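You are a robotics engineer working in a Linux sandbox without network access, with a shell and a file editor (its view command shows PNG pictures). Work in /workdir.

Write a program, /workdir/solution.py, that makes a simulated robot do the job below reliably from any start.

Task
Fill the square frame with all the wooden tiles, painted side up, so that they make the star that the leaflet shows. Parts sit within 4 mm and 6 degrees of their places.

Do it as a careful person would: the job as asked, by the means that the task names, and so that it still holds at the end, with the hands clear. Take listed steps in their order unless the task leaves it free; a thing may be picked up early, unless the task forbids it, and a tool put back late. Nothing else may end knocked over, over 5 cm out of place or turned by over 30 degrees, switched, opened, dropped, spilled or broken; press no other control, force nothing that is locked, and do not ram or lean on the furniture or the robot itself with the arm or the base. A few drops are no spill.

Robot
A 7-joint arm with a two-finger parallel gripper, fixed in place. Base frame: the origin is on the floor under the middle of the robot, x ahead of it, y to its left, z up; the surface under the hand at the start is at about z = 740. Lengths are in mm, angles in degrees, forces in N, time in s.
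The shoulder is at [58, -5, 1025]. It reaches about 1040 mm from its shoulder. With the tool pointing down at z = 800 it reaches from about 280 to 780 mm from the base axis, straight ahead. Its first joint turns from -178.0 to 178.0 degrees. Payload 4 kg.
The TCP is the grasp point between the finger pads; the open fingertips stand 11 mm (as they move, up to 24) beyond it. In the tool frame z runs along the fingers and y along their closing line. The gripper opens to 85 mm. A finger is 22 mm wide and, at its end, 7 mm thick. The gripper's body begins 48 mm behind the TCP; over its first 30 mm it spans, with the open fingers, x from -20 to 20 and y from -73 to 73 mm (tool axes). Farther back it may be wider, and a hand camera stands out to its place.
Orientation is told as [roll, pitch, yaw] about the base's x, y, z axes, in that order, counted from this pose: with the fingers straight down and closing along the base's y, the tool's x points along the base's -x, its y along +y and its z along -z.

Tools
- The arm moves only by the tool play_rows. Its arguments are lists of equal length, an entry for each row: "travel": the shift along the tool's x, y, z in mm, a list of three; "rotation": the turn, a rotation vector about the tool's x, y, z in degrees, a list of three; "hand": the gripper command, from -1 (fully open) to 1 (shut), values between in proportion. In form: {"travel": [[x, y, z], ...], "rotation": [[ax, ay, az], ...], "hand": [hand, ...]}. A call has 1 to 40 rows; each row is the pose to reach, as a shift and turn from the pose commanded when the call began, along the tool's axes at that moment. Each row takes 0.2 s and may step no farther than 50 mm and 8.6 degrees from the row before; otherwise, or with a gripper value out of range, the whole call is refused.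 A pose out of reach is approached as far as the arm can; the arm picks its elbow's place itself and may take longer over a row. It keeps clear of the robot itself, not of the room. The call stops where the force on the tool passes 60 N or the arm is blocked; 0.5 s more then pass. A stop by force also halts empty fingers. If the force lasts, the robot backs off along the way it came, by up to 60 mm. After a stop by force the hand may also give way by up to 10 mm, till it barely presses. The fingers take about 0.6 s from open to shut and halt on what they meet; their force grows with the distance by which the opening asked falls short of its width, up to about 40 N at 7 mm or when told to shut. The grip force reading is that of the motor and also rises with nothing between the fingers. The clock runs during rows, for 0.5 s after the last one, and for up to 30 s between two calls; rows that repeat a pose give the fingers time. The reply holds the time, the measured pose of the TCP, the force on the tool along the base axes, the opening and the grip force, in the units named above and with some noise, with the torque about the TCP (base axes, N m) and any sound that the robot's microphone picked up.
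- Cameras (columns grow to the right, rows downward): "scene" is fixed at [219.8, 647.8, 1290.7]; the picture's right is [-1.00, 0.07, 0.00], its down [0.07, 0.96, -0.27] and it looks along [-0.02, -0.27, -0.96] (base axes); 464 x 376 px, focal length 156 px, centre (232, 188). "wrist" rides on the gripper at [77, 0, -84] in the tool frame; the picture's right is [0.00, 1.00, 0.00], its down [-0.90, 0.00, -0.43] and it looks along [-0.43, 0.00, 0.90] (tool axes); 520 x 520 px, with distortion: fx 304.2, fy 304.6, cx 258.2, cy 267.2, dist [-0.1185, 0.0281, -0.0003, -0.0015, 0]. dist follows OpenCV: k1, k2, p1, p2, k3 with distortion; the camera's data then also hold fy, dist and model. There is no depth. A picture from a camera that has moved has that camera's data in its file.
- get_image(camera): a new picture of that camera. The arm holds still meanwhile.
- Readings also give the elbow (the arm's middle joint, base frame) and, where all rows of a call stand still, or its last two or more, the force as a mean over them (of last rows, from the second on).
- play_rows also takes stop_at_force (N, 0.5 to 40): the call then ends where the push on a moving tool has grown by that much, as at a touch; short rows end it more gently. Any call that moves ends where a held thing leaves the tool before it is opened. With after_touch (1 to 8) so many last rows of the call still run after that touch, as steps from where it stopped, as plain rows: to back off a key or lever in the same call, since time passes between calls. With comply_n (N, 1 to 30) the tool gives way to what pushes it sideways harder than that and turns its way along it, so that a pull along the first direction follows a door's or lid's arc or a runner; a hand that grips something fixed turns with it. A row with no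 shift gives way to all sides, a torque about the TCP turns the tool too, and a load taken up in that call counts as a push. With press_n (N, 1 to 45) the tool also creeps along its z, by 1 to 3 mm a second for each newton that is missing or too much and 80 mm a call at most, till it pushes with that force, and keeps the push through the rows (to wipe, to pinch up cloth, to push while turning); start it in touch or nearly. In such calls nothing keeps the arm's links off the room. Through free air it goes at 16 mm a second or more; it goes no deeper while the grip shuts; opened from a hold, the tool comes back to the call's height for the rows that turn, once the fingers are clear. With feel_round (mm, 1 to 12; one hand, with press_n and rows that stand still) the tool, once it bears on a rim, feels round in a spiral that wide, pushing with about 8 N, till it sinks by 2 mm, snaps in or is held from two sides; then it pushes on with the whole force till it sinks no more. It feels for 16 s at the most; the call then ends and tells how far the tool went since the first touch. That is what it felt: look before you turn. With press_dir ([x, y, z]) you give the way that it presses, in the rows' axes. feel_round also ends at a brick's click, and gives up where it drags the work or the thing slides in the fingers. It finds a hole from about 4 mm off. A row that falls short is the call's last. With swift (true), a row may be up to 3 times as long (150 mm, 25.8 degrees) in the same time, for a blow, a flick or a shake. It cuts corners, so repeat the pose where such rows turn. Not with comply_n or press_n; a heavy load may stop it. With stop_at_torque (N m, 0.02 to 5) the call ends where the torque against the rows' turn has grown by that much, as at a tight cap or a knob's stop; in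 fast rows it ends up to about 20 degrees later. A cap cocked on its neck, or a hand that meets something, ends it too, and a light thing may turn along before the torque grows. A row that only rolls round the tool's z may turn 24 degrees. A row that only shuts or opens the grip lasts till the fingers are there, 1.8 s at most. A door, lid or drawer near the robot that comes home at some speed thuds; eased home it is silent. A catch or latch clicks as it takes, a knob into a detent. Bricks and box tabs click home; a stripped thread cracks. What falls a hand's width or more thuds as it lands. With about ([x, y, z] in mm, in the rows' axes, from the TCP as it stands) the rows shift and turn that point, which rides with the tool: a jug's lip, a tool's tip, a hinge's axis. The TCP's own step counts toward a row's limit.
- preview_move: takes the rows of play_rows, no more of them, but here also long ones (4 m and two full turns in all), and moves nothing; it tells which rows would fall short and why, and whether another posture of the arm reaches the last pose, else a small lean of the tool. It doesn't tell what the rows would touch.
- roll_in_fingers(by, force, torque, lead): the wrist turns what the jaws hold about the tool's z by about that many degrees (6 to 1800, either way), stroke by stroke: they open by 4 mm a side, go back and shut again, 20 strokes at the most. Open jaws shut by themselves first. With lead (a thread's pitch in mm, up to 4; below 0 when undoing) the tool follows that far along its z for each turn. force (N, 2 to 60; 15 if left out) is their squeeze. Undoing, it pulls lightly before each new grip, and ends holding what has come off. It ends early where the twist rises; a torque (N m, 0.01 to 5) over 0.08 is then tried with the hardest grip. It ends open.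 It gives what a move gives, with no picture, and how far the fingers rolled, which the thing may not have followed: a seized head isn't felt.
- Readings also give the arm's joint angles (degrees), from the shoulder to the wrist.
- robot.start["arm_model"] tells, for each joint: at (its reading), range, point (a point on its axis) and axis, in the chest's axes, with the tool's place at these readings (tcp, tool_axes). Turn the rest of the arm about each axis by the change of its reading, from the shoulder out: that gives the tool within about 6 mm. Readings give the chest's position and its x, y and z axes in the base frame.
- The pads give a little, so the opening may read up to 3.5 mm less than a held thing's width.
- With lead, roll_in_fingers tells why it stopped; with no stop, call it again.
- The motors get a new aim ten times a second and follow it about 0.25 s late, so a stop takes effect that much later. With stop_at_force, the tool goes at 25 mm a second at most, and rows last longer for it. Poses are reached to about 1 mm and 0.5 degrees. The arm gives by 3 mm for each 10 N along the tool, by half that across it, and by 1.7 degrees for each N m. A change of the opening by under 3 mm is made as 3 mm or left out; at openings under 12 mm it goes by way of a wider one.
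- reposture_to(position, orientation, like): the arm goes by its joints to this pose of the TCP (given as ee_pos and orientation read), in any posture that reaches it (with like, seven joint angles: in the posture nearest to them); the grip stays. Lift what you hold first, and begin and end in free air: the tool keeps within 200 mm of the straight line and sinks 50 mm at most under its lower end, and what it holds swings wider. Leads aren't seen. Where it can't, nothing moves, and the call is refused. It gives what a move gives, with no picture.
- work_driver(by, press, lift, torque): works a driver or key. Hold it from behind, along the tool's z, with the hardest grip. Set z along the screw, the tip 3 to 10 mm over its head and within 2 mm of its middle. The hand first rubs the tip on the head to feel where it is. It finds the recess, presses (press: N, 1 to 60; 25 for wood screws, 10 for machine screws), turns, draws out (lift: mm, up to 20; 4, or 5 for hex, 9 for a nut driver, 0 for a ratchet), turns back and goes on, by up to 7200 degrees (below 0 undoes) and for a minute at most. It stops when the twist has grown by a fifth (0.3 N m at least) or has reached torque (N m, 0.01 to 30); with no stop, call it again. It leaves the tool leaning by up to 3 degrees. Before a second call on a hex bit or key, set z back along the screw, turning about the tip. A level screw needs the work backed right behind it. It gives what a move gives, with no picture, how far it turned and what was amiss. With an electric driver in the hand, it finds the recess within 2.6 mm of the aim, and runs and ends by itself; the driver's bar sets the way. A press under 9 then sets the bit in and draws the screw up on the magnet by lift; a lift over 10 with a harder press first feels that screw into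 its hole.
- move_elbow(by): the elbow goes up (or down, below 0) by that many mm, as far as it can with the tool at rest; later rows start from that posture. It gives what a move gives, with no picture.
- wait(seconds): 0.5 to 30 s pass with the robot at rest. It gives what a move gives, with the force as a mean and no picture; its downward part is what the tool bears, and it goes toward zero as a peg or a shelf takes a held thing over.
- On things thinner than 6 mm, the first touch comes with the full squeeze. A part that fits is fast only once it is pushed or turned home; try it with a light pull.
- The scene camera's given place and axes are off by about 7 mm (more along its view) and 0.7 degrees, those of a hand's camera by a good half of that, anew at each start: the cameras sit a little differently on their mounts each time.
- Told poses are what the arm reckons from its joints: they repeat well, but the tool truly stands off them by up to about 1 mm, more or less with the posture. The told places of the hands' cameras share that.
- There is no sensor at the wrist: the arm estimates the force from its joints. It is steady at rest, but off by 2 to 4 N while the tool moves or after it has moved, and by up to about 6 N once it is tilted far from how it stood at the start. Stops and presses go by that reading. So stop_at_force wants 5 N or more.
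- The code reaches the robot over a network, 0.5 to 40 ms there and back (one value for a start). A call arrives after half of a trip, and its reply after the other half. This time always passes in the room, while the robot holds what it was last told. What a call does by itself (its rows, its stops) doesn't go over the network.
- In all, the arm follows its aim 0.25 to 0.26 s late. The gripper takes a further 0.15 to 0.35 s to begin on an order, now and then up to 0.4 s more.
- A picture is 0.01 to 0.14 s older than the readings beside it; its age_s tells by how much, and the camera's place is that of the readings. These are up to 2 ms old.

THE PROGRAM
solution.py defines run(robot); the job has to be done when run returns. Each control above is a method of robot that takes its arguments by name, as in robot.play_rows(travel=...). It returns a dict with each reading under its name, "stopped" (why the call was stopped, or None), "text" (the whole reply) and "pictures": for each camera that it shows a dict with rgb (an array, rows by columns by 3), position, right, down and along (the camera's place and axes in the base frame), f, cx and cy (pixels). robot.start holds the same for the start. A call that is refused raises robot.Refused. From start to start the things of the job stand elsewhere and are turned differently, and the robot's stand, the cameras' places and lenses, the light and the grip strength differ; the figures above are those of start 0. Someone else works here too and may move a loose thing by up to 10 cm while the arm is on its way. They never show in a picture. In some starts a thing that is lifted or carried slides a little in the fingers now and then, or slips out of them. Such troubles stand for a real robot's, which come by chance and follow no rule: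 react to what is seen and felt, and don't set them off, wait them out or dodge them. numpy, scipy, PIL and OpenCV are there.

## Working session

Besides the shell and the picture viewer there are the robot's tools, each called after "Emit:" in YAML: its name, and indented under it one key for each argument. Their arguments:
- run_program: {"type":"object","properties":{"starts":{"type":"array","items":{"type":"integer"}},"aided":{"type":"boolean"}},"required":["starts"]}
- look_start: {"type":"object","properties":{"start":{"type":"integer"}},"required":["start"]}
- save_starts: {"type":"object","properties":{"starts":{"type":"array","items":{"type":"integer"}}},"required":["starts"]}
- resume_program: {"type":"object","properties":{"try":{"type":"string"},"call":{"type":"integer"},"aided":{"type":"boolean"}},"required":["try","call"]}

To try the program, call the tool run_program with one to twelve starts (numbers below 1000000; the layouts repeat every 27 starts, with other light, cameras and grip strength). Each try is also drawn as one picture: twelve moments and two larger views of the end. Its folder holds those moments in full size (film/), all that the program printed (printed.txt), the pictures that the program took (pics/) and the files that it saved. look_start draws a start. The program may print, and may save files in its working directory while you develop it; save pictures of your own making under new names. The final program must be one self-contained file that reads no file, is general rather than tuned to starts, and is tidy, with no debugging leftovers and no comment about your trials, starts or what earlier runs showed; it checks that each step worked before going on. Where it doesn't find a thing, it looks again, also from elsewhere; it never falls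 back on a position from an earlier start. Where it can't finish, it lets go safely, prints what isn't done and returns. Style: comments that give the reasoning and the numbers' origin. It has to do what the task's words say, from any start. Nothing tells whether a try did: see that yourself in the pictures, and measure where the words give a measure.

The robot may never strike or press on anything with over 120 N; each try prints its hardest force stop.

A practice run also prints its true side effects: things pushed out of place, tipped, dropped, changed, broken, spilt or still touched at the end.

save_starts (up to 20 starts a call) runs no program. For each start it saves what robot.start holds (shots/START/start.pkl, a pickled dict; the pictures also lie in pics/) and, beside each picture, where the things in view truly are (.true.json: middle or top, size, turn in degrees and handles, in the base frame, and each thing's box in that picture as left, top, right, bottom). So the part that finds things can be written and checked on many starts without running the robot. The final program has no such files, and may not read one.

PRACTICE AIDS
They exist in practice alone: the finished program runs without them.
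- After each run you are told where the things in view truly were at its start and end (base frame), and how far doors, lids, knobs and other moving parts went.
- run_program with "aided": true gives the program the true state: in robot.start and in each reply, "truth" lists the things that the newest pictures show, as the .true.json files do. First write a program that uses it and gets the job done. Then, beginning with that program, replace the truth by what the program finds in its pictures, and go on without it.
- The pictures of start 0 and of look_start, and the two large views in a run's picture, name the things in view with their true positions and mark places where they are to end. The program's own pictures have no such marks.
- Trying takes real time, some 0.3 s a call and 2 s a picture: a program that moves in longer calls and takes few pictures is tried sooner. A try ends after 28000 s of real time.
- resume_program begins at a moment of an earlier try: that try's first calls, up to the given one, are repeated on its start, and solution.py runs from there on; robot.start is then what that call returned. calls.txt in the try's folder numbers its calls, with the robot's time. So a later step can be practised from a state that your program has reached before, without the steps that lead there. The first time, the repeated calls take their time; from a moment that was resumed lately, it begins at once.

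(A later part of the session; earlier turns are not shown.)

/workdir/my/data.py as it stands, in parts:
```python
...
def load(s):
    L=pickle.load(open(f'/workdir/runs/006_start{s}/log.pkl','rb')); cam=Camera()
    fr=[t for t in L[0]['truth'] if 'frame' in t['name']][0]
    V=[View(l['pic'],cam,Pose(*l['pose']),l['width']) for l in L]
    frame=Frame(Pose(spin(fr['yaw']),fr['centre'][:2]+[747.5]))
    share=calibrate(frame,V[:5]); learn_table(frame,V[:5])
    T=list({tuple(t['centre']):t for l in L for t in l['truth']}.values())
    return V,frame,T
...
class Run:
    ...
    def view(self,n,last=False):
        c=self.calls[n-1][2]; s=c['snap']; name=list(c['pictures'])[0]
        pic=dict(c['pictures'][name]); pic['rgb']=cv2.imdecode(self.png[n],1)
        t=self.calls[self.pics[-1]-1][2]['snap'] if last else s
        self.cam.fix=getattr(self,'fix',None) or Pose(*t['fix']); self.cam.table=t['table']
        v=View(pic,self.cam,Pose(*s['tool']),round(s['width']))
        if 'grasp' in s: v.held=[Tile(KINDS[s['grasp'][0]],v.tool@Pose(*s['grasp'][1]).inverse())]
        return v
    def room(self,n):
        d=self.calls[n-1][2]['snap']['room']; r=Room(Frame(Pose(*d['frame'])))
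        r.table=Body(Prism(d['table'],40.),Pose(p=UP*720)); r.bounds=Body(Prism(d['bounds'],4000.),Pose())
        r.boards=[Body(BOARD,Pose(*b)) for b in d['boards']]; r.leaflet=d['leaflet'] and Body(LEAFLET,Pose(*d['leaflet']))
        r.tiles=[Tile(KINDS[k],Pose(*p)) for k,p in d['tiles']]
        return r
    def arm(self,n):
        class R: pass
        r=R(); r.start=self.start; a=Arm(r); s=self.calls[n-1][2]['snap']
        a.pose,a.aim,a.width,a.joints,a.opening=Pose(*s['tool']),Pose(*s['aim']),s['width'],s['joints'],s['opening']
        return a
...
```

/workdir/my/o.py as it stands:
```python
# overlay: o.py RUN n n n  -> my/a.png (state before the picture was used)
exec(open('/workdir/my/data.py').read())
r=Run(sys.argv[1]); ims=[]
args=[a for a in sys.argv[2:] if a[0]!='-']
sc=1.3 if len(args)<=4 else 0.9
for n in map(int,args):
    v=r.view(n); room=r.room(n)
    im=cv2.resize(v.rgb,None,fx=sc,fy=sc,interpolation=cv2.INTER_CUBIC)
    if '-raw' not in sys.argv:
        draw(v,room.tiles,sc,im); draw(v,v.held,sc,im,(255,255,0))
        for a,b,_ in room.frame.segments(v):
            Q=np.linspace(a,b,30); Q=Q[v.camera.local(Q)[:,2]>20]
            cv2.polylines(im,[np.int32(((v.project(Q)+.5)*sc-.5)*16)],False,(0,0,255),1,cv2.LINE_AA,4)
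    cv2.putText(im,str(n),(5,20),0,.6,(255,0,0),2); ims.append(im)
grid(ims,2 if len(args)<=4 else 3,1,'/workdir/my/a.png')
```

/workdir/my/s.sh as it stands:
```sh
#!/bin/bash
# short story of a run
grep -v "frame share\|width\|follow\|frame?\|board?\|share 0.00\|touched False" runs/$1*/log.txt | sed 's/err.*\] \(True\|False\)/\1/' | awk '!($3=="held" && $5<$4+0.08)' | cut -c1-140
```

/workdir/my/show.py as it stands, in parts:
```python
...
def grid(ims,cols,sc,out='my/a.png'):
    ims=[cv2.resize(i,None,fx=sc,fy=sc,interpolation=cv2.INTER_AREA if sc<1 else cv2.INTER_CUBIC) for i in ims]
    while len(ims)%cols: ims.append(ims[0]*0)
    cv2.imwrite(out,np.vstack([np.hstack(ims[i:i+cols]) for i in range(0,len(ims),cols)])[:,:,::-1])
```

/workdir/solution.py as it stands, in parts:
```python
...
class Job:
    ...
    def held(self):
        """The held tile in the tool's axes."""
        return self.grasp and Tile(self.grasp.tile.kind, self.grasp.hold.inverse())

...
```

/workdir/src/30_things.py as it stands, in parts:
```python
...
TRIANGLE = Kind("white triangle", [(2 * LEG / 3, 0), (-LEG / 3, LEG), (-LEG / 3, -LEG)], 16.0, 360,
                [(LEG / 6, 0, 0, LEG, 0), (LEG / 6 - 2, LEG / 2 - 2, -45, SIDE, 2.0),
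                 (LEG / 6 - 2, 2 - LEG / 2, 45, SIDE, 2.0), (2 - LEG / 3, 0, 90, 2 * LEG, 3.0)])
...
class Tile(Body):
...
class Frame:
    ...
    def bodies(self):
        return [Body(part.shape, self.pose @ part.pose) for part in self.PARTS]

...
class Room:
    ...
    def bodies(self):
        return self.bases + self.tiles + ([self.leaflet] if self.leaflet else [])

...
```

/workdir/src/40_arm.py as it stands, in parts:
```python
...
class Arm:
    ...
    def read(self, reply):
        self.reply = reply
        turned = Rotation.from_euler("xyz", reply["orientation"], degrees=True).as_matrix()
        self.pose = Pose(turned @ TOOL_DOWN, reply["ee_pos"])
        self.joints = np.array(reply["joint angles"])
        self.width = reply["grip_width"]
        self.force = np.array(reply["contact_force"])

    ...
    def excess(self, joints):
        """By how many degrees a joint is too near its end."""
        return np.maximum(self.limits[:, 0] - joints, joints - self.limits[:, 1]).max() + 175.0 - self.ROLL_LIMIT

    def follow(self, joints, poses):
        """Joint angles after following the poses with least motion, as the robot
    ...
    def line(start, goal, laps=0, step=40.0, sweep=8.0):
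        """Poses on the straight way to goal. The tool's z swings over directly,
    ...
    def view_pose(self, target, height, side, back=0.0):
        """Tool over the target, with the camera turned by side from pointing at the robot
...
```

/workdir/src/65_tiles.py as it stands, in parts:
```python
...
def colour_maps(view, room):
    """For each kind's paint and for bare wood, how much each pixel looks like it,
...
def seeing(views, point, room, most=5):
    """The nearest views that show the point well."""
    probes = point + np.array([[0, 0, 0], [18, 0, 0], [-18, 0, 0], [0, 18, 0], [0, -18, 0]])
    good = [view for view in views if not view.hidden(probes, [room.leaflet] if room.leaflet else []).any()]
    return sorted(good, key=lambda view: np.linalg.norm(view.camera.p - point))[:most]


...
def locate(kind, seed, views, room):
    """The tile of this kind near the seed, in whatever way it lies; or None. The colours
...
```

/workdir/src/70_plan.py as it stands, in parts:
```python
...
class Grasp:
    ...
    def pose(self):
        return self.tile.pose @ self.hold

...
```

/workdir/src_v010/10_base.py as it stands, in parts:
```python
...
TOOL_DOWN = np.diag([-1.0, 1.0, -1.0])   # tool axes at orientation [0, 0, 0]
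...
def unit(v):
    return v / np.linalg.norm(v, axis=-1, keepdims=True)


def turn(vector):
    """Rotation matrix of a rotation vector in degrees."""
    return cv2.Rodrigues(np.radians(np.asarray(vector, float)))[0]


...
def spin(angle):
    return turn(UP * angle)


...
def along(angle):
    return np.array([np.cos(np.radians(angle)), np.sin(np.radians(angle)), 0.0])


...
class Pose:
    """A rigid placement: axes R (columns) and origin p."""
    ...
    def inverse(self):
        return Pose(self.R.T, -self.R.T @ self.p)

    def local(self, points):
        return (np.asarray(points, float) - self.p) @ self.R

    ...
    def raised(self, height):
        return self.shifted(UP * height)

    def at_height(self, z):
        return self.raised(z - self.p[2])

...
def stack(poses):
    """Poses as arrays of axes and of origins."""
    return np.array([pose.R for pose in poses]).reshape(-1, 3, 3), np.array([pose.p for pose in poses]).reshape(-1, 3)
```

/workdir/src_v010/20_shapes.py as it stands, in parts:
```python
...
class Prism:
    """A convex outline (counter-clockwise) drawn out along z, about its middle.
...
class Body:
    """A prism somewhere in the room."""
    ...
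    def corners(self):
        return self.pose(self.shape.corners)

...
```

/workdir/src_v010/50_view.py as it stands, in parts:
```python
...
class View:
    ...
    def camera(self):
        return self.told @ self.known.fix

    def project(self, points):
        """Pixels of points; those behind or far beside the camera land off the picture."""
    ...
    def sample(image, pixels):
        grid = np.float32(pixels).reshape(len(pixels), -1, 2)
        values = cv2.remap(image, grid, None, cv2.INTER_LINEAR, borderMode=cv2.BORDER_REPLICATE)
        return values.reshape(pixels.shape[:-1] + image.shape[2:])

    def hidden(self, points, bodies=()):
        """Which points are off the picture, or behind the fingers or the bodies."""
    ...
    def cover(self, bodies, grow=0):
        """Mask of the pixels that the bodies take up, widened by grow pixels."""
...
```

```bash
cd /workdir && my/s.sh 011_start75 | awk -F'[][ ]' '$2>=32' | grep -v "lay " | cut -c1-120 | awk 'NR<=80'; echo ......;  my/s.sh 011_start75 | grep -c "take"
```

```text
[34 73] take green square [615.3 350.8 764. ] tilt 0 cost 0.0 [-0.  0. -1.] 63.0
[49 96] take green square [600.  -54.7 764. ] tilt 0 cost 0.0 [ 0. -0. -1.] 63.0
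[55 107] TROUBLE: the arm did not get there: stopped in row 10: the held thing left the tool; the commanded pose is now 
[56 109] trouble: the tile has slipped out
[75 144] tile? green square [514. 128. 762.] 3 share 0.90 area 1780 [516.4 126.7 755.4] 0
[77 149] take green square [516.4 126.7 755.4] tilt 0 cost 0.0 [ 0. -0. -1.] 63.0
[92 173] take green square [420.7 585.1 764. ] tilt 0 cost 0.0 [-0.  0. -1.] 63.0
[108 201] take green square [ 468.8 -242.4  764. ] tilt 0 cost 0.0 [-0. -0. -1.] 63.0
[124 229] take white triangle [471.3 376.9 764. ] tilt 0 cost 0.0 [-0. -0. -1.] 49.526911934581186
[139 255] take white triangle [ 528.6 -140.8  764. ] tilt 0 cost 0.0 [-0. -0. -1.] 49.526911934581186
[154 281] take white triangle [ 613.9 -221.4  764. ] tilt 0 cost 0.0 [ 0. -0. -1.] 49.526911934581186
[173 316] fetch: cost 4.0, of it release 1.1, fall 37 16.0 [ 0.01  0.37 -0.93] [ 0.  -0.8  0.6]
[175 320] take white triangle [665.3 473.2 751. ] tilt 90 cost 2.9 [ 0.01  0.37 -0.93] 22.0
[181 328] held 0.77 0.90 [-0.51 -0.48 -0.02  0.   -0.   -0.25] [ 1.19 -0.55 -2.09 -0.06  0.34 -0.28]
[181 328] set down [452. 445. 792.] fall 37 cost 1.1 [ 0.  -0.8  0.6]
[195 362] tile? white triangle [456. 454. 762.] 3 share 0.98 area 949 [458.7 453.1 764. ] 0
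[197 365] take white triangle [458.7 453.1 764. ] tilt 0 cost 0.0 [-0. -0. -1.] 49.526911934581186
[214 398] take yellow diamond [ 541.2 -232.   766.5] tilt 0 cost 0.0 [-0. -0. -1.] 49.526911934581186
[236 439] take yellow diamond [415.7  -5.9 763.9] tilt 22 cost 0.3 [ 0.05 -0.37 -0.93] 49.526911934581186
[242 449] TROUBLE: the arm did not get there: stopped in row 9: the held thing left the tool; the commanded pose is now 
[250 465] tile? yellow diamond [548. 166. 762.] 3 share 0.94 area 1339 [546.8 155.3 765.5] 35
[250 465] fetch: cost 0.4, of it release -0.0, fall 0 32.526911934581186 [-0.  0. -1.] [0. 0. 1.]
[253 474] take white triangle [493.3 177.1 755.5] tilt 0 cost 0.4 [-0.  0. -1.] 49.526911934581186
[259 483] set down [710. -93. 773.] fall 0 cost 0.0 [-0. -0.  1.]
[274 514] fetch: cost 0.0, of it release -0.0, fall 0 46.0 [ 0.  0. -1.] [-0.  0.  1.]
[276 519] take green square [514.2 123.3 755.5] tilt 0 cost 0.0 [ 0.  0. -1.] 63.0
[282 527] set down [465. 460. 788.] fall 0 cost 0.0 [-0. -0.  1.]
[294 550] fetch: cost 2.4, of it release -0.0, fall 0 46.0 [-0.  0. -1.] [-0. -0.  1.]
[297 559] take white triangle [573.5 120.4 755.5] tilt 0 cost 2.4 [-0.  0. -1.] 63.0
[303 567] set down [ 535. -180.  787.] fall 0 cost 0.0 [-0. -0.  1.]
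[315 590] fetch: cost 0.1, of it release 0.0, fall 0 32.526911934581186 [-0.42  0.11 -0.9 ] [-0.31  0.    0.95]
[317 593] take yellow diamond [546.8 155.3 765.5] tilt 35 cost 0.1 [-0.42  0.11 -0.9 ] 49.526911934581186
[321 601] TROUBLE: the fingers did not close on the yellow diamond as they should
[329 616] tile? yellow diamond [528. 160. 762.] 3 share 0.95 area 1691 [527.7 158.6 757.9] 0
[329 616] fetch: cost -0.2, of it release 0.0, fall 0 32.526911934581186 [-0.  0. -1.] [0. 0. 1.]
[331 623] take yellow diamond [527.7 158.6 757.9] tilt 0 cost -0.2 [-0.  0. -1.] 49.526911934581186
[337 632] set down [591. -84. 791.] fall 0 cost 0.0 [-0. -0.  1.]
[352 662] take green square [465.2 460.2 764. ] tilt 0 cost 0.0 [ 0. -0. -1.] 63.0
[367 686] take white triangle [705.2 -98.4 748. ] tilt 0 cost 0.0 [ 0.  0. -1.] 49.526911934581186
[382 714] take white triangle [ 544.1 -179.1  764. ] tilt 0 cost 0.0 [ 0. -0. -1.] 49.526911934581186
[397 739] take yellow diamond [590.9 -83.3 766.5] tilt 0 cost 0.0 [ 0. -0. -1.] 49.526911934581186
[416 776] fetch: cost 0.1, of it release 0.0, fall 0 32.526911934581186 [-0.05  0.4  -0.91] [-0.41  0.    0.91]
[418 782] take yellow diamond [593.1 576.9 766.5] tilt 0 cost 0.1 [-0.05  0.4  -0.91] 49.526911934581186
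[424 791] set down [705. -92. 773.] fall 0 cost 0.0 [-0.41  0.    0.91]
[439 825] take yellow diamond [703.7 -84.3 750.5] tilt 0 cost 0.0 [ 0.  0. -1.] 49.526911934581186
[452 848] fetch: cost 2.0, of it release 1.1, fall 37 21.0 [ 0.04  0.03 -1.  ] [-0.21  0.8   0.57]
[454 854] take yellow diamond [393.3 470.8 757.6] tilt 92 cost 0.8 [ 0.04  0.03 -1.  ] 38.0
[460 862] set down [448. 462. 796.] fall 37 cost 1.2 [-0.21  0.8   0.57]
[472 887] tile? yellow diamond [472. 479. 762.] 3 share 0.83 area 1732 [473.3 486.2 773.4] 93
[472 887] fetch: cost 2.0, of it release 1.1, fall 37 21.0 [-0.01 -0.06 -1.  ] [-0.21  0.8   0.57]
[475 896] take yellow diamond [473.3 486.2 773.4] tilt 93 cost 0.8 [-0.01 -0.06 -1.  ] 38.0
[481 904] set down [449. 462. 796.] fall 37 cost 1.1 [-0.21  0.8   0.57]
[493 926] tile? yellow diamond [472. 478. 762.] 3 share 0.88 area 1712 [473.5 485.3 773.3] 93
[493 926] fetch: cost 2.0, of it release 1.1, fall 37 21.0 [-0.02 -0.06 -1.  ] [ 0.21 -0.8   0.57]
[495 930] take yellow diamond [473.5 485.3 773.3] tilt 93 cost 0.8 [-0.02 -0.06 -1.  ] 38.0
[501 938] set down [444. 468. 795.] fall 37 cost 1.2 [ 0.21 -0.8   0.57]
[514 964] tile? yellow diamond [477. 476. 762.] 3 share 0.81 area 1687 [478.7 483.  773.1] 92
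[514 964] fetch: cost 2.0, of it release 1.1, fall 37 21.0 [-0.02 -0.05 -1.  ] [ 0.21 -0.8   0.57]
[516 968] take yellow diamond [478.7 483.  773.1] tilt 92 cost 0.8 [-0.02 -0.05 -1.  ] 38.0
[522 976] set down [443. 475. 796.] fall 37 cost 1.1 [ 0.21 -0.8   0.57]
[535 1002] tile? yellow diamond [474. 469. 762.] 3 share 0.78 area 1619 [476.3 475.2 772.9] 93
[535 1002] fetch: cost 2.0, of it release 1.1, fall 37 21.0 [-0.06 -0.04 -1.  ] [ 0.21 -0.8   0.57]
[537 1007] take yellow diamond [476.3 475.2 772.9] tilt 93 cost 0.8 [-0.06 -0.04 -1.  ] 38.0
[543 1015] set down [ 577. -190.  796.] fall 37 cost 1.1 [ 0.21 -0.8   0.57]
[555 1041] tile? yellow diamond [ 568. -224.  762.] 3 share 0.88 area 1728 [ 573.3 -223.8  773.3] 93
[555 1041] fetch: cost 2.0, of it release 1.1, fall 37 21.0 [-0.03  0.05 -1.  ] [ 0.21 -0.8   0.57]
[557 1047] take yellow diamond [ 573.3 -223.8  773.3] tilt 93 cost 0.8 [-0.03  0.05 -1.  ] 38.0
[563 1055] set down [ 577. -190.  795.] fall 37 cost 1.1 [ 0.21 -0.8   0.57]
[575 1079] tile? yellow diamond [ 566. -224.  762.] 3 share 0.86 area 1711 [ 571.9 -223.4  773.4] 93
[575 1079] fetch: cost 2.0, of it release 1.1, fall 37 21.0 [-0.03  0.05 -1.  ] [ 0.21 -0.8   0.57]
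[577 1084] take yellow diamond [ 571.9 -223.4  773.4] tilt 93 cost 0.8 [-0.03  0.05 -1.  ] 38.0
[583 1093] set down [ 578. -190.  796.] fall 37 cost 1.1 [ 0.21 -0.8   0.57]
[595 1117] tile? yellow diamond [ 568. -225.  762.] 3 share 0.83 area 1723 [ 574.3 -224.1  773.3] 92
[595 1117] fetch: cost 2.0, of it release 1.1, fall 37 21.0 [-0.03  0.04 -1.  ] [ 0.21 -0.8   0.57]
[597 1122] take yellow diamond [ 574.3 -224.1  773.3] tilt 92 cost 0.8 [-0.03  0.04 -1.  ] 38.0
[603 1131] set down [ 568. -176.  796.] fall 37 cost 1.1 [ 0.21 -0.8   0.57]
[615 1154] tile? yellow diamond [ 552. -201.  762.] 3 share 0.85 area 1750 [ 552.6 -207.7  773.3] 92
[615 1154] fetch: cost 2.0, of it release 1.1, fall 37 21.0 [-0.02  0.05 -1.  ] [ 0.21 -0.8   0.57]
[617 1160] take yellow diamond [ 552.6 -207.7  773.3] tilt 92 cost 0.8 [-0.02  0.05 -1.  ] 38.0
[623 1168] set down [ 577. -190.  795.] fall 37 cost 1.2 [ 0.21 -0.8   0.57]
......
92
```

```bash
cd /workdir && sed -n '349,359p' runs/011_start69/calls.txt | cut -c1-160; python3 - <<'EOF'
exec(open('/workdir/my/data.py').read())
r=Run('011_start69')
for k in range(351,359):
    c=r.calls[k-1]; print(k,c[0],{a:c[2].get(a) for a in ('t','ee_pos','orientation','grip_width','contact_force','stopped')})
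v=r.view(351); h=v.tool.inverse()@v.held[0].pose; print(h.p,h.R)
EOF
cat src/10_base.py src/40_arm.py > solution.py; cat >> solution.py <<'EOF'

def run(robot):
    s = robot.start
    turned = Rotation.from_euler("xyz", s["orientation"], degrees=True).as_matrix() @ TOOL_DOWN
    def row(d, w):
        r = robot.play_rows(travel=[(np.array(d) @ turned).tolist()], rotation=[[0, 0, 0]], hand=[1 - w / 42.5])
        robot.get_image(camera="wrist")
    robot.get_image(camera="wrist")
    row([0, 0, 0], 34)
    back = unit(-turned[:, 2] * [1, 1, 0])
    for k in range(4):
        row(back * 5, 34)
    for k in range(2):
        row(-turned[:, 2] * 12.5, 34)
    row([0, 0, 0], 85)
EOF
```

```text
349 662.5 s play_rows
350 663.4 s play_rows
351 663.4 s get_image
352 668.4 s play_rows
353 670.0 s play_rows
354 671.7 s play_rows
355 672.8 s play_rows
356 674.6 s play_rows
357 676.1 s play_rows
358 681.1 s play_rows
359 681.1 s get_image
351 get_image {'t': None, 'ee_pos': None, 'orientation': None, 'grip_width': None, 'contact_force': None, 'stopped': None}
352 play_rows {'t': 668.4, 'ee_pos': [182.3, 556.7, 831.1], 'orientation': [57.0, -12.6, 23.2], 'grip_width': 27.4, 'contact_force': [3.5, -0.5, 1.4], 'stopped': None}
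353 play_rows {'t': 670.0, 'ee_pos': [182.5, 556.5, 810.9], 'orientation': [57.0, -12.7, 23.2], 'grip_width': 27.4, 'contact_force': [2.8, -0.8, 0.8], 'stopped': None}
354 play_rows {'t': 671.7, 'ee_pos': [182.4, 556.4, 801.6], 'orientation': [57.0, -12.6, 23.2], 'grip_width': 27.4, 'contact_force': [1.0, -0.4, 0.6], 'stopped': None}
355 play_rows {'t': 672.8, 'ee_pos': [182.4, 556.4, 801.6], 'orientation': [57.0, -12.6, 23.2], 'grip_width': 34.8, 'contact_force': [1.0, -0.3, 0.8], 'stopped': None}
356 play_rows {'t': 674.6, 'ee_pos': [193.4, 516.1, 814.6], 'orientation': [57.0, -12.7, 23.2], 'grip_width': 34.8, 'contact_force': [1.6, -1.6, 2.8], 'stopped': None}
357 play_rows {'t': 676.1, 'ee_pos': [193.6, 516.4, 814.5], 'orientation': [57.0, -12.7, 23.2], 'grip_width': 85.1, 'contact_force': [1.5, -1.5, 2.7], 'stopped': None}
358 play_rows {'t': 681.1, 'ee_pos': [209.5, 563.8, 864.3], 'orientation': [0.1, 0.1, 158.4], 'grip_width': 85.1, 'contact_force': [0.5, 0.1, -1.0], 'stopped': None}
[-0.08  0.   25.1 ] [[ 0.81  0.59  0.  ]
 [-0.   -0.    1.  ]
 [ 0.59 -0.81  0.  ]]
```

Emit:
resume_program:
  try: "011_start69"
  call: 354

```text
start 69: the program ran to its end; ended at 679 s after 17 calls; force stops 0; side effects: none; picture: runs/012_start69/film.png
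truly, at the start (base frame, mm): square tile frame middle [352.0, 465.0, 748.0], turned -45.0 degrees; square tile middle [-12.0, 627.0, 764.0], turned -98.0 degrees; square tile middle [235.0, 653.0, 764.0], turned -102.0 degrees; square tile middle [535.0, 122.0, 764.0], turned -48.0 degrees; square tile middle [523.0, 365.0, 764.0], turned 150.0 degrees; triangle tile middle [139.0, 430.0, 756.0], turned -103.0 degrees; triangle tile middle [122.0, 631.0, 764.0], turned 43.0 degrees; triangle tile middle [502.0, 268.0, 764.0], turned 95.0 degrees; triangle tile middle [635.0, 222.0, 764.0], turned 43.0 degrees; diamond tile middle [74.0, 583.0, 766.0], turned -51.0 degrees; diamond tile middle [133.0, 820.0, 756.0], turned -48.0 degrees; diamond tile middle [405.0, 252.0, 766.0], turned -49.0 degrees; diamond tile middle [587.0, 174.0, 766.0], turned -48.0 degrees; diamond tile middle [61.0, 700.0, 769.0], turned -49.0 degrees; diamond tile middle [191.0, 570.0, 769.0], turned -49.0 degrees; diamond tile middle [411.0, 135.0, 756.0], turned -57.0 degrees
truly, at the end (base frame, mm): square tile frame middle [352.0, 465.0, 748.0], turned -45.0 degrees; square tile middle [352.0, 546.0, 755.0], turned -135.0 degrees; square tile middle [433.0, 466.0, 755.0], turned -45.0 degrees; square tile middle [272.0, 465.0, 755.0], turned 135.0 degrees; triangle tile middle [398.0, 420.0, 755.0], turned -45.0 degrees; diamond tile middle [369.0, 424.0, 758.0], turned -89.0 degrees; diamond tile middle [312.0, 448.0, 758.0], turned 0.0 degrees; diamond tile middle [336.0, 506.0, 758.0], turned -89.0 degrees; diamond tile middle [370.0, 505.0, 761.0], turned -134.0 degrees; diamond tile middle [393.0, 449.0, 761.0], turned -44.0 degrees; diamond tile middle [182.0, 597.0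, 772.0], turned 179.0 degrees; diamond tile middle [312.0, 482.0, 761.0], turned 135.0 degrees; tile board middle [126.0, 635.0, 748.0], turned -45.0 degrees; star picture leaflet middle [591.0, 608.0, 873.0], turned -38.0 degrees; mosaic board middle [522.0, 239.0, 748.0], turned -45.0 degrees
```

```bash
cd /workdir && ls runs/012_start69/pics runs/012_start69/film | head -50; python3 - <<'EOF'
import sys,glob,cv2; sys.path.insert(0,'my'); from show import grid
F=sorted(glob.glob('runs/012_start69/pics/*wrist.png'))[-9:]
grid([cv2.imread(f)[60:460,60:460,::-1].copy() for f in F],3,1,'my/a.png')
EOF
```

```text
runs/012_start69/film:
00_0s.png
01_25s.png
02_49s.png
03_105s.png
04_132s.png
05_165s.png
06_208s.png
07_262s.png
08_333s.png
09_461s.png
10_576s.png
11_679s.png

runs/012_start69/pics:
402_wrist.json
402_wrist.png
404_wrist.json
404_wrist.png
406_wrist.json
406_wrist.png
408_wrist.json
408_wrist.png
410_wrist.json
410_wrist.png
413_wrist.json
413_wrist.png
415_wrist.json
415_wrist.png
417_wrist.json
417_wrist.png
419_wrist.json
419_wrist.png
```

View /workdir/my/a.png

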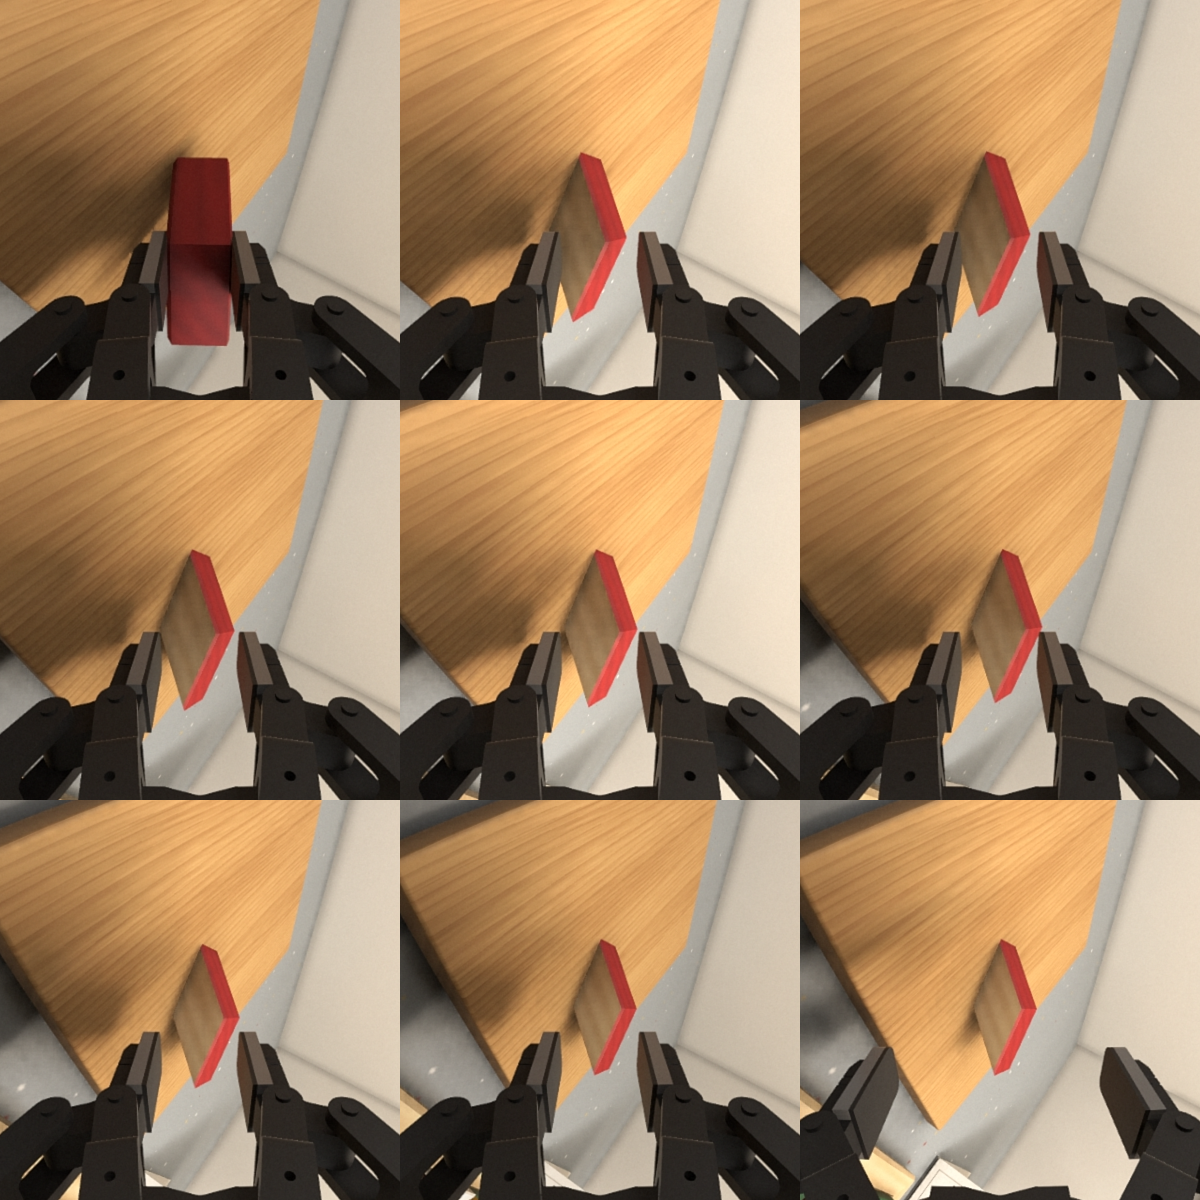

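```bash
cd /workdir && cat > /tmp/d1.py <<'EOF'
exec(open('/workdir/my/data.py').read())
r=Run('011_start64')
for k in range(226,236):
    c=r.calls[k-1]; print(k,c[0],{a:c[2].get(a) for a in ('ee_pos','orientation','joint angles','stopped')})
a=r.arm(226); print(a.limits.T); a.read(r.calls[232][2]); a.aim=a.pose; room=r.room(226)
print(a.excess(a.joints))
for side in (-50,-165,-280):
    g=a.view_pose(np.array([280,545,765.]),100,side,35)
    s=[a.aim.at_height(900),g.at_height(900),g]
    j=a.joints; st=a.aim
    for goal in s:
        for laps in (0,1,-1):
            e,x=a.follow(j,a.line(st,goal,laps,80,20)); print(side,laps,e.round(),round(x))
        j=a.follow(j,a.line(st,goal,0,80,20))[0]; st=goal
EOF
python3 /tmp/d1.py; python3 my/o.py 011_start76 $(python3 - <<'EOF'
exec(open('/workdir/my/data.py').read())
r=Run('011_start76'); print(*[n for n in r.pics if 236<n<249][:4])
EOF
)
```

```text
226 get_image {'ee_pos': None, 'orientation': None, 'joint angles': None, 'stopped': None}
227 play_rows {'ee_pos': [368.7, 449.0, 835.0], 'orientation': [51.4, 50.4, -39.7], 'joint angles': [8.5, 60.7, -31.5, 129.5, -139.0, 49.8, -120.8], 'stopped': None}
228 play_rows {'ee_pos': [261.7, 524.1, 828.8], 'orientation': [-40.1, 67.6, -137.4], 'joint angles': [17.1, 78.8, -47.1, 132.2, -157.4, 62.5, -140.2], 'stopped': None}
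229 play_rows {'ee_pos': [261.5, 523.9, 808.0], 'orientation': [-40.1, 67.6, -137.4], 'joint angles': [17.5, 81.7, -45.0, 130.8, -154.7, 63.6, -140.1], 'stopped': None}
230 play_rows {'ee_pos': [261.6, 523.9, 798.9], 'orientation': [-40.1, 67.6, -137.4], 'joint angles': [17.6, 83.1, -44.4, 130.1, -153.7, 63.8, -139.8], 'stopped': None}
231 play_rows {'ee_pos': [261.6, 523.9, 799.0], 'orientation': [-40.1, 67.6, -137.4], 'joint angles': [17.6, 83.1, -44.4, 130.1, -153.7, 63.8, -139.8], 'stopped': None}
232 play_rows {'ee_pos': [257.3, 480.3, 812.1], 'orientation': [-40.1, 67.6, -137.4], 'joint angles': [13.0, 82.4, -42.7, 137.2, -150.9, 66.6, -137.8], 'stopped': None}
233 play_rows {'ee_pos': [257.4, 480.5, 811.3], 'orientation': [-41.1, 67.4, -138.3], 'joint angles': [12.7, 82.7, -42.7, 137.0, -150.5, 66.4, -138.0], 'stopped': None}
234 play_rows {'ee_pos': [254.3, 442.5, 823.1], 'orientation': [-41.1, 67.4, -138.3], 'joint angles': [8.1, 82.2, -40.6, 142.7, -147.2, 68.1, -136.2], 'stopped': None}
235 play_rows {'ee_pos': [254.5, 419.8, 830.3], 'orientation': [-40.4, 67.5, -137.4], 'joint angles': [-13.1, 108.3, -68.0, 145.0, -175.8, 52.7, -87.6], 'stopped': None}
[[-175. -126. -175.    2. -175. -117. -175.]
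 [ 175.  126.  175.  145.  175.  117.  175.]]
-1.0
-50 0 [  11.   67.  -52.  142. -161.   61. -144.] 4
-50 1 [  34.  144. -155.  142. -213.   95. -385.] 217
-50 -1 [  92.   77.   70.  144. -150.  122.  116.] 12
-50 0 [  52.   47.  -38.   72. -151.  -70.  -72.] 6
-50 1 [  51.   48.  -41.   72. -329.   71. -254.] 161
-50 -1 [ 56.  45. -30.  72.  22.  68. 112.] 3
-50 0 [  52.   49.  -37.   74. -150.  -66.  -74.] -18
-50 1 [  95.   51.   50.   77. -219.  -70. -385.] 217
-50 -1 [  40.   76.  -93.   74. -102.  -97.  263.] 95
-165 0 [  11.   67.  -52.  142. -161.   61. -144.] 4
-165 1 [  34.  144. -155.  142. -213.   95. -385.] 217
-165 -1 [  92.   77.   70.  144. -150.  122.  116.] 12
-165 0 [  76.   49.   16.   58. -193.  -74. -158.] 33
-165 1 [  48.   61.  -60.   55. -310.   85. -371.] 203
-165 -1 [  46.   70.  -82.   55. -111.  -95.  163.] 2
-165 0 [  76.   52.   16.   60. -193.  -70. -158.] 25
-165 1 [  96.   68.   79.   61. -246.  -91. -493.] 325
-165 -1 [  48.   63.  -59.   59. -130.  -81.  168.] 21
-280 0 [  11.   67.  -52.  142. -161.   61. -144.] 4
-280 1 [  34.  144. -155.  142. -213.   95. -385.] 217
-280 -1 [  92.   77.   70.  144. -150.  122.  116.] 12
-280 0 [  83.   47.   37.   70. -208.  -72. -258.] 90
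-280 1 [  36.   68.  -83.   67. -293.   93. -494.] 326
-280 -1 [  37.   64.  -75.   67. -120.  -88.   48.] 2
-280 0 [  82.   49.   36.   72. -209.  -68. -257.] 89
-280 1 [  97.   73.   92.   73. -254.  -97. -595.] 427
-280 -1 [  43.   55.  -48.   70. -140.  -71.   58.] 72
```

View /workdir/my/a.png

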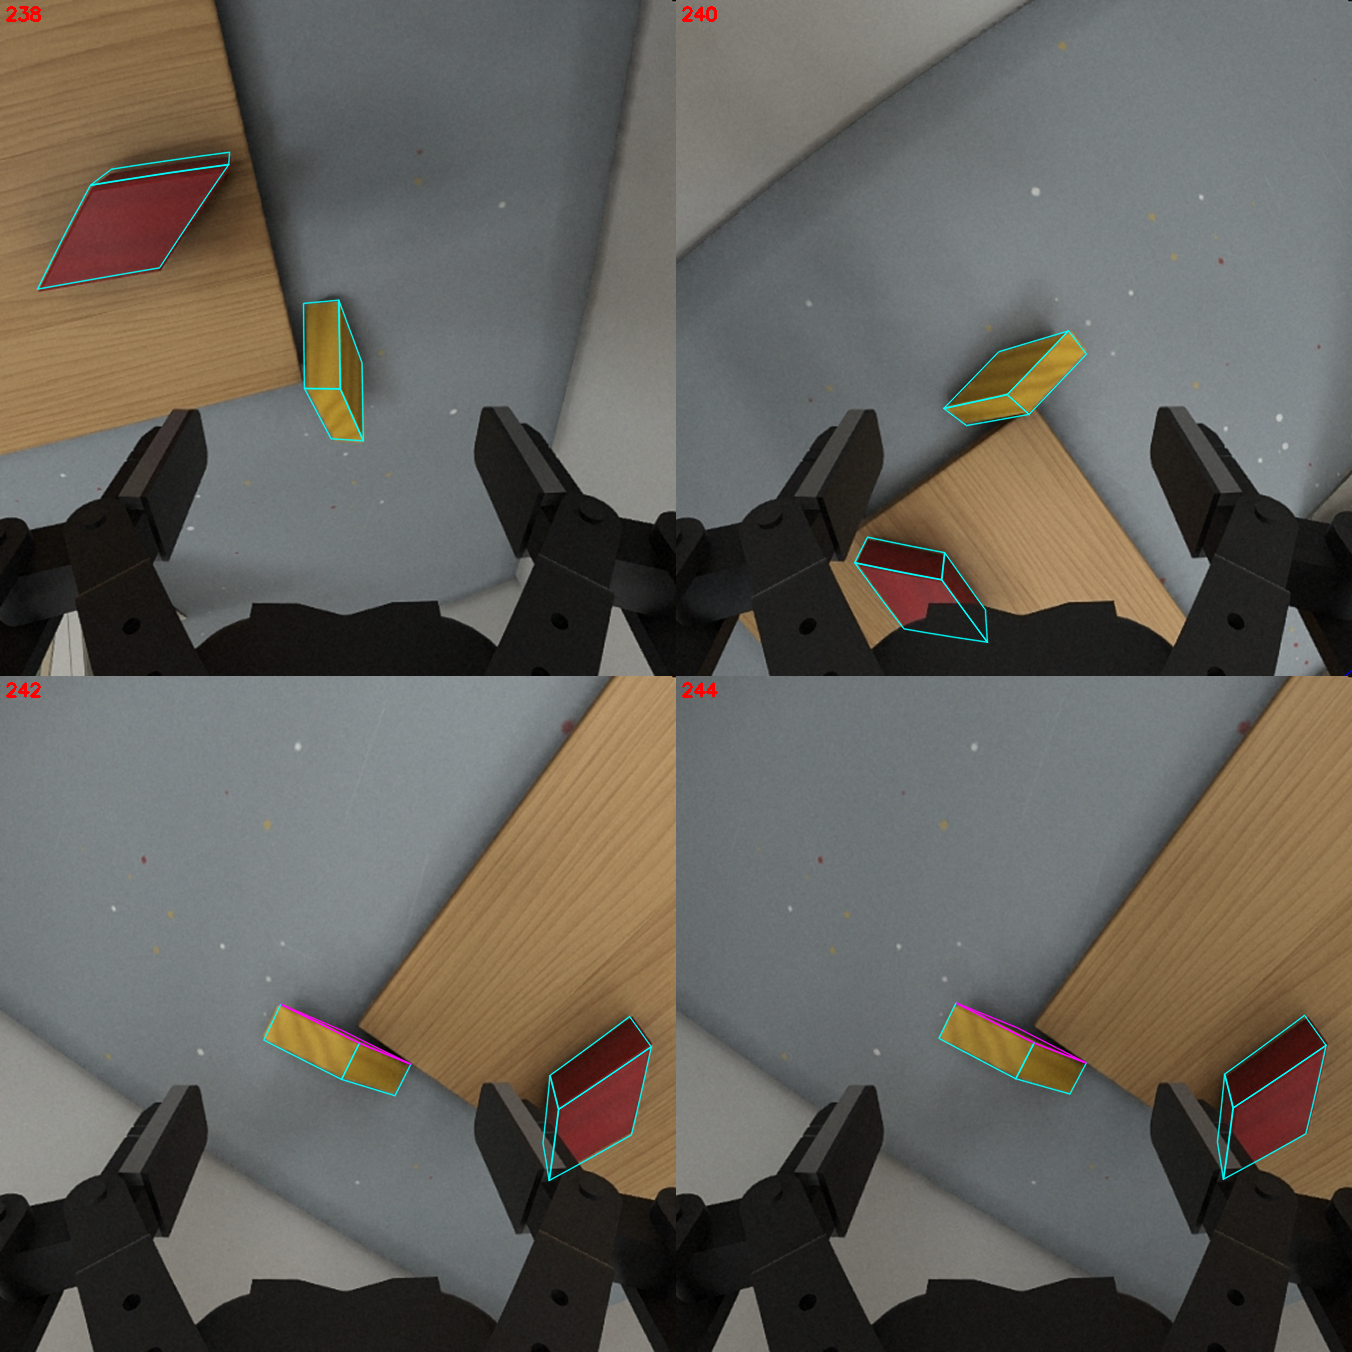

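```bash
cd /workdir && cat > /tmp/d2.py <<'EOF'
exec(open('/workdir/my/data.py').read())
for d in sorted(glob.glob('runs/01[01]_*')):
    st,calls=pickle.load(open(d+'/calls.pkl','rb'))
    J=np.array([c[2]['joint angles'] for c in calls if c[2].get('joint angles')])
    print(d[5:],J.min(0).round(),J.max(0).round())
def tones(v,t,faces):
    T=np.stack(v.tones(),-1); out=[]
    for k in faces:
        f=t.shape.faces[k]; m=t.shape.corners[f].mean(0)
        if unit(t.pose.local(v.camera.p))@t.shape.normals[k]<0.2: out.append(None); continue
        P=t.pose([m+0.5*(c-m) for c in t.shape.corners[f]]+[m]); out.append(np.median(v.sample(T,v.project(P)),0))
    return out
def ring(v,p,z,R=45):
    T=np.stack(v.tones(),-1); P=np.array([np.r_[p[:2],z]+along(a)*R for a in range(0,360,15)]); P=P[~v.hidden(P)]; return np.median(v.sample(T,v.project(P)),0)
for name,ns,ref in (('011_start58',(164,166,168),None),('011_start64',None,218),('010_start16',None,None)):
    r=Run(name)
    if name.endswith('58'):
        room=r.room(164); V=[r.view(n) for n in ns]
        for v in V: v.colours=colour_maps(v,room)
        room.tiles=[t for t in room.tiles if np.linalg.norm(t.pose.p-[630,217,770])>30]
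        t=locate(TRIANGLE,np.array([630,217,762.]),V,room)
        t=Tile(TRIANGLE,Pose(spin(160)@turn([180,0,0]),[629.2,217.4,764])) if t is None else t
        for v in V: print('58',tones(v,t,[1]),ring(v,t.pose.p,756))
    else:
        for n in r.pics[16:]:
            room=r.room(n); v=r.view(n)
            for t in room.tiles:
                if t.kind is TRIANGLE and t.tilt>60 and np.linalg.norm(v.camera.p-t.pose.p)<260 and seeing([v],t.pose.p,room): print(name,n,round(t.tilt),t.pose.p.round(),tones(v,t,[0,1,2,3,4]),ring(v,t.pose.p,750))
EOF
python3 /tmp/d2.py 2>&1 | sed 's/array(//g; s/, dtype=float32)//g; s/None/-/g'
```

```text
010_start1 [  -1.   33.  -52.    3.  -11.  -46. -115.] [ 87.  82.  16. 122.  41. 116. 134.]
010_start16 [  -6.   29.  -64.   28.  -39.   20. -105.] [110.  94.  51. 116.  66.  89. 138.]
010_start2 [   3.   22.  -51.   11.  -31.  -16. -161.] [110.  76.  41. 133.  99. 110. 133.]
011_start58 [ -31.   25.  -90.   27.  -46.   29. -132.] [109.  78.  70. 124. 127. 107. 154.]
011_start64 [ -23.   25.  -68.   28. -176.   16. -140.] [ 97. 108.  46. 145.  62.  94. 137.]
011_start69 [ -70.   22. -108.   28.  -60.  -60. -154.] [109. 110.  87. 139. 159. 104. 157.]
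011_start75 [ -97.   20. -104.   24. -162.  -59. -142.] [ 78.  97.  98. 134. 151. 104. 163.]
011_start76 [ 14.  29.  -8.  32. -53.  30. -98.] [111.  72.  75. 113.   9.  96. 154.]
011_start77 [-52.  25. -58.  22. -51. -36. -97.] [103.  80.  65. 131.  54.  95. 153.]
tile? white triangle [630. 217. 762.] 3 share 0.91 area 405 [628.8 217.9 764. ] 180
58 [[ 0.13, -0.24,  0.27]] [ 0.25 -0.36  0.03]
58 [[ 0.15, -0.25,  0.14]] [ 0.25 -0.38 -0.03]
58 [[ 0.13, -0.25,  0.28]] [ 0.26 -0.38  0.05]
011_start64 116 92 [332. 473. 751.] [-, [ 0.14, -0.21, -0.58], [ 0.05, -0.04,  0.39], -, [ 0.07, -0.09,  0.29]] [ 0.03 -0.04  0.12]
011_start64 118 92 [332. 473. 751.] [-, -, [ 0.04, -0.05,  0.28], -, [ 0.08, -0.1 , -0.03]] [ 0.   -0.01 -0.05]
011_start64 120 92 [332. 473. 751.] [[ 0.07, -0.11, -0.28], -, [ 0.04, -0.05,  0.42], -, [ 0.08, -0.09,  0.29]] [ 0.06 -0.05  0.1 ]
011_start64 193 91 [332. 472. 752.] [-, -, [ 0.04, -0.05,  0.24], -, [ 0.07, -0.1 ,  0.18]] [ 0.01 -0.01 -0.02]
011_start64 214 180 [693. 242. 764.] [-, [ 0.13, -0.24,  0.3 ], -, [ 0.11, -0.11, -0.02], -] [ 0.25 -0.38  0.02]
011_start64 216 180 [693. 242. 764.] [-, [ 0.13, -0.23,  0.2 ], -, -, [ 0.18, -0.24, -0.43]] [ 0.25 -0.36  0.04]
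011_start64 218 180 [693. 242. 764.] [-, [ 0.12, -0.21,  0.37], [ 0.14, -0.15, -0.42], -, -] [ 0.26 -0.35  0.06]
011_start64 220 180 [693. 243. 764.] [-, [ 0.11, -0.22,  0.37], [ 0.14, -0.16, -0.4 ], -, -] [ 0.28 -0.39 -0.23]
010_start16 70 180 [216. 391. 748.] [-, [ 0.14, -0.24,  0.12], [ 0.1 , -0.15, -0.66], -, [ 0.05, -0.06, -0.28]] [-0.01  0.01 -0.17]
010_start16 76 180 [216. 391. 748.] [-, [ 0.15, -0.24,  0.15], [ 0.1 , -0.14, -0.54], -, -] [-0.01  0.01 -0.03]
010_start16 122 180 [216. 391. 748.] [-, [ 0.15, -0.24,  0.19], [ 0.1 , -0.13, -0.44], -, -] [-0.01  0.01 -0.09]
010_start16 128 180 [216. 391. 748.] [-, [ 0.15, -0.24,  0.24], [ 0.09, -0.14, -0.46], -, -] [ 0.  0. -0.]
010_start16 130 180 [216. 391. 748.] [-, [ 0.14, -0.24,  0.3 ], -, -, [ 0.06, -0.06, -0.14]] [0.01 0.   0.05]
010_start16 132 180 [216. 391. 748.] [-, [ 0.15, -0.24,  0.1 ], [ 0.08, -0.14, -0.62], -, [ 0.06, -0.06, -0.41]] [-0.    0.01 -0.12]
010_start16 134 180 [216. 391. 748.] [-, [ 0.15, -0.24,  0.27], -, [ 0.02, -0.05, -0.16], -] [0.   0.   0.01]
010_start16 142 180 [217. 391. 748.] [-, [ 0.16, -0.25,  0.19], -, -, [ 0.06, -0.1 , -0.55]] [ 0.01 -0.01 -0.06]
010_start16 156 63 [229. 623. 791.] [[ 0.26, -0.39, -0.07], -, -, -, [ 0.22, -0.3 , -0.02]] [ 0.26 -0.4  -0.05]
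010_start16 158 63 [229. 623. 791.] [[ 0.26, -0.38, -0.05], -, -, -, [ 0.25, -0.38, -0.02]] [ 0.26 -0.38 -0.1 ]
010_start16 160 63 [229. 623. 791.] [-, -, -, -, [ 0.27, -0.4 , -0.12]] [ 0.27 -0.4  -0.15]
```

```bash
cd /workdir && cat > /tmp/d3.py <<'EOF'
exec(open('/workdir/my/data.py').read())
for d in sorted(glob.glob('runs/01[01]_*')):
    r=Run(d[5:]); out={'board':[],'floor':[],'rim':[]}; seeds=[]
    for n in r.pics[6:70]:
        s=r.calls[n-1][2].get('snap',{})
        if 'room' not in s: continue
        v=r.view(n); room=r.room(n); T=np.stack(v.tones(),-1)
        no=v.cover(v.fingers+room.tiles+v.held,8)
        top=lambda b,sh: Body(Prism(b.shape.outline*sh,0.1),b.pose.raised(b.shape.height/2))
        rim=v.cover(room.frame.bodies[1:],3)
        for key,m in (('board',v.cover([top(b,.93) for b in room.boards])),('floor',v.cover([top(room.frame.bodies[0],.7)])&~rim),('rim',v.cover([top(b,.6) for b in room.frame.bodies[1:]]))):
            m=m&~no
            if m.sum()>3000: out[key].append(np.r_[np.percentile(T[m][:,1],[50,95]),np.percentile(T[m][:,0],[50,5]),np.median(T[m][:,2])])
    print(d[5:],*['%s med %s worst %s'%(k,np.median(o,0),np.array([np.max(o,0)[1],np.min(o,0)[3]])) for k,o in out.items() if k!='rim'])
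EOF
python3 /tmp/d3.py
```

```text
010_start1 board med [-0.37 -0.34  0.26  0.24 -0.03] worst [-0.28 -0.39] floor med [-0.31 -0.29  0.19  0.18 -0.01] worst [-0.27  0.18]
010_start16 board med [-0.39 -0.35  0.27  0.25 -0.06] worst [-0.09  0.07] floor med [-0.32 -0.3   0.2   0.19 -0.04] worst [-0.29  0.18]
010_start2 board med [-0.38 -0.35  0.26  0.24  0.01] worst [-0.24  0.22] floor med [-0.33 -0.31  0.2   0.19 -0.03] worst [-0.29  0.18]
011_start58 board med [-0.37 -0.34  0.25  0.23  0.01] worst [-0.22  0.07] floor med [-0.3  -0.28  0.19  0.18  0.02] worst [-0.28  0.18]
011_start64 board med [-0.37 -0.34  0.26  0.24  0.04] worst [-0.3   0.22] floor med [-0.31 -0.29  0.2   0.18  0.05] worst [-0.28  0.18]
011_start69 board med [-0.39 -0.35  0.26  0.24 -0.05] worst [-0.3  -0.34] floor med [-0.32 -0.3   0.2   0.19 -0.07] worst [-0.28  0.17]
011_start75 board med [-0.39 -0.36  0.26  0.25 -0.07] worst [-0.33  0.24] floor med [-0.32 -0.3   0.2   0.19 -0.06] worst [-0.27 -0.32]
011_start76 board med [-0.39 -0.35  0.26  0.25  0.01] worst [-0.3   0.23] floor med [-0.33 -0.3   0.2   0.19 -0.04] worst [-0.28  0.19]
011_start77 board med [-0.37 -0.34  0.26  0.24 -0.07] worst [-0.3   0.17] floor med [-0.31 -0.29  0.19  0.18 -0.03] worst [-0.28  0.18]
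```

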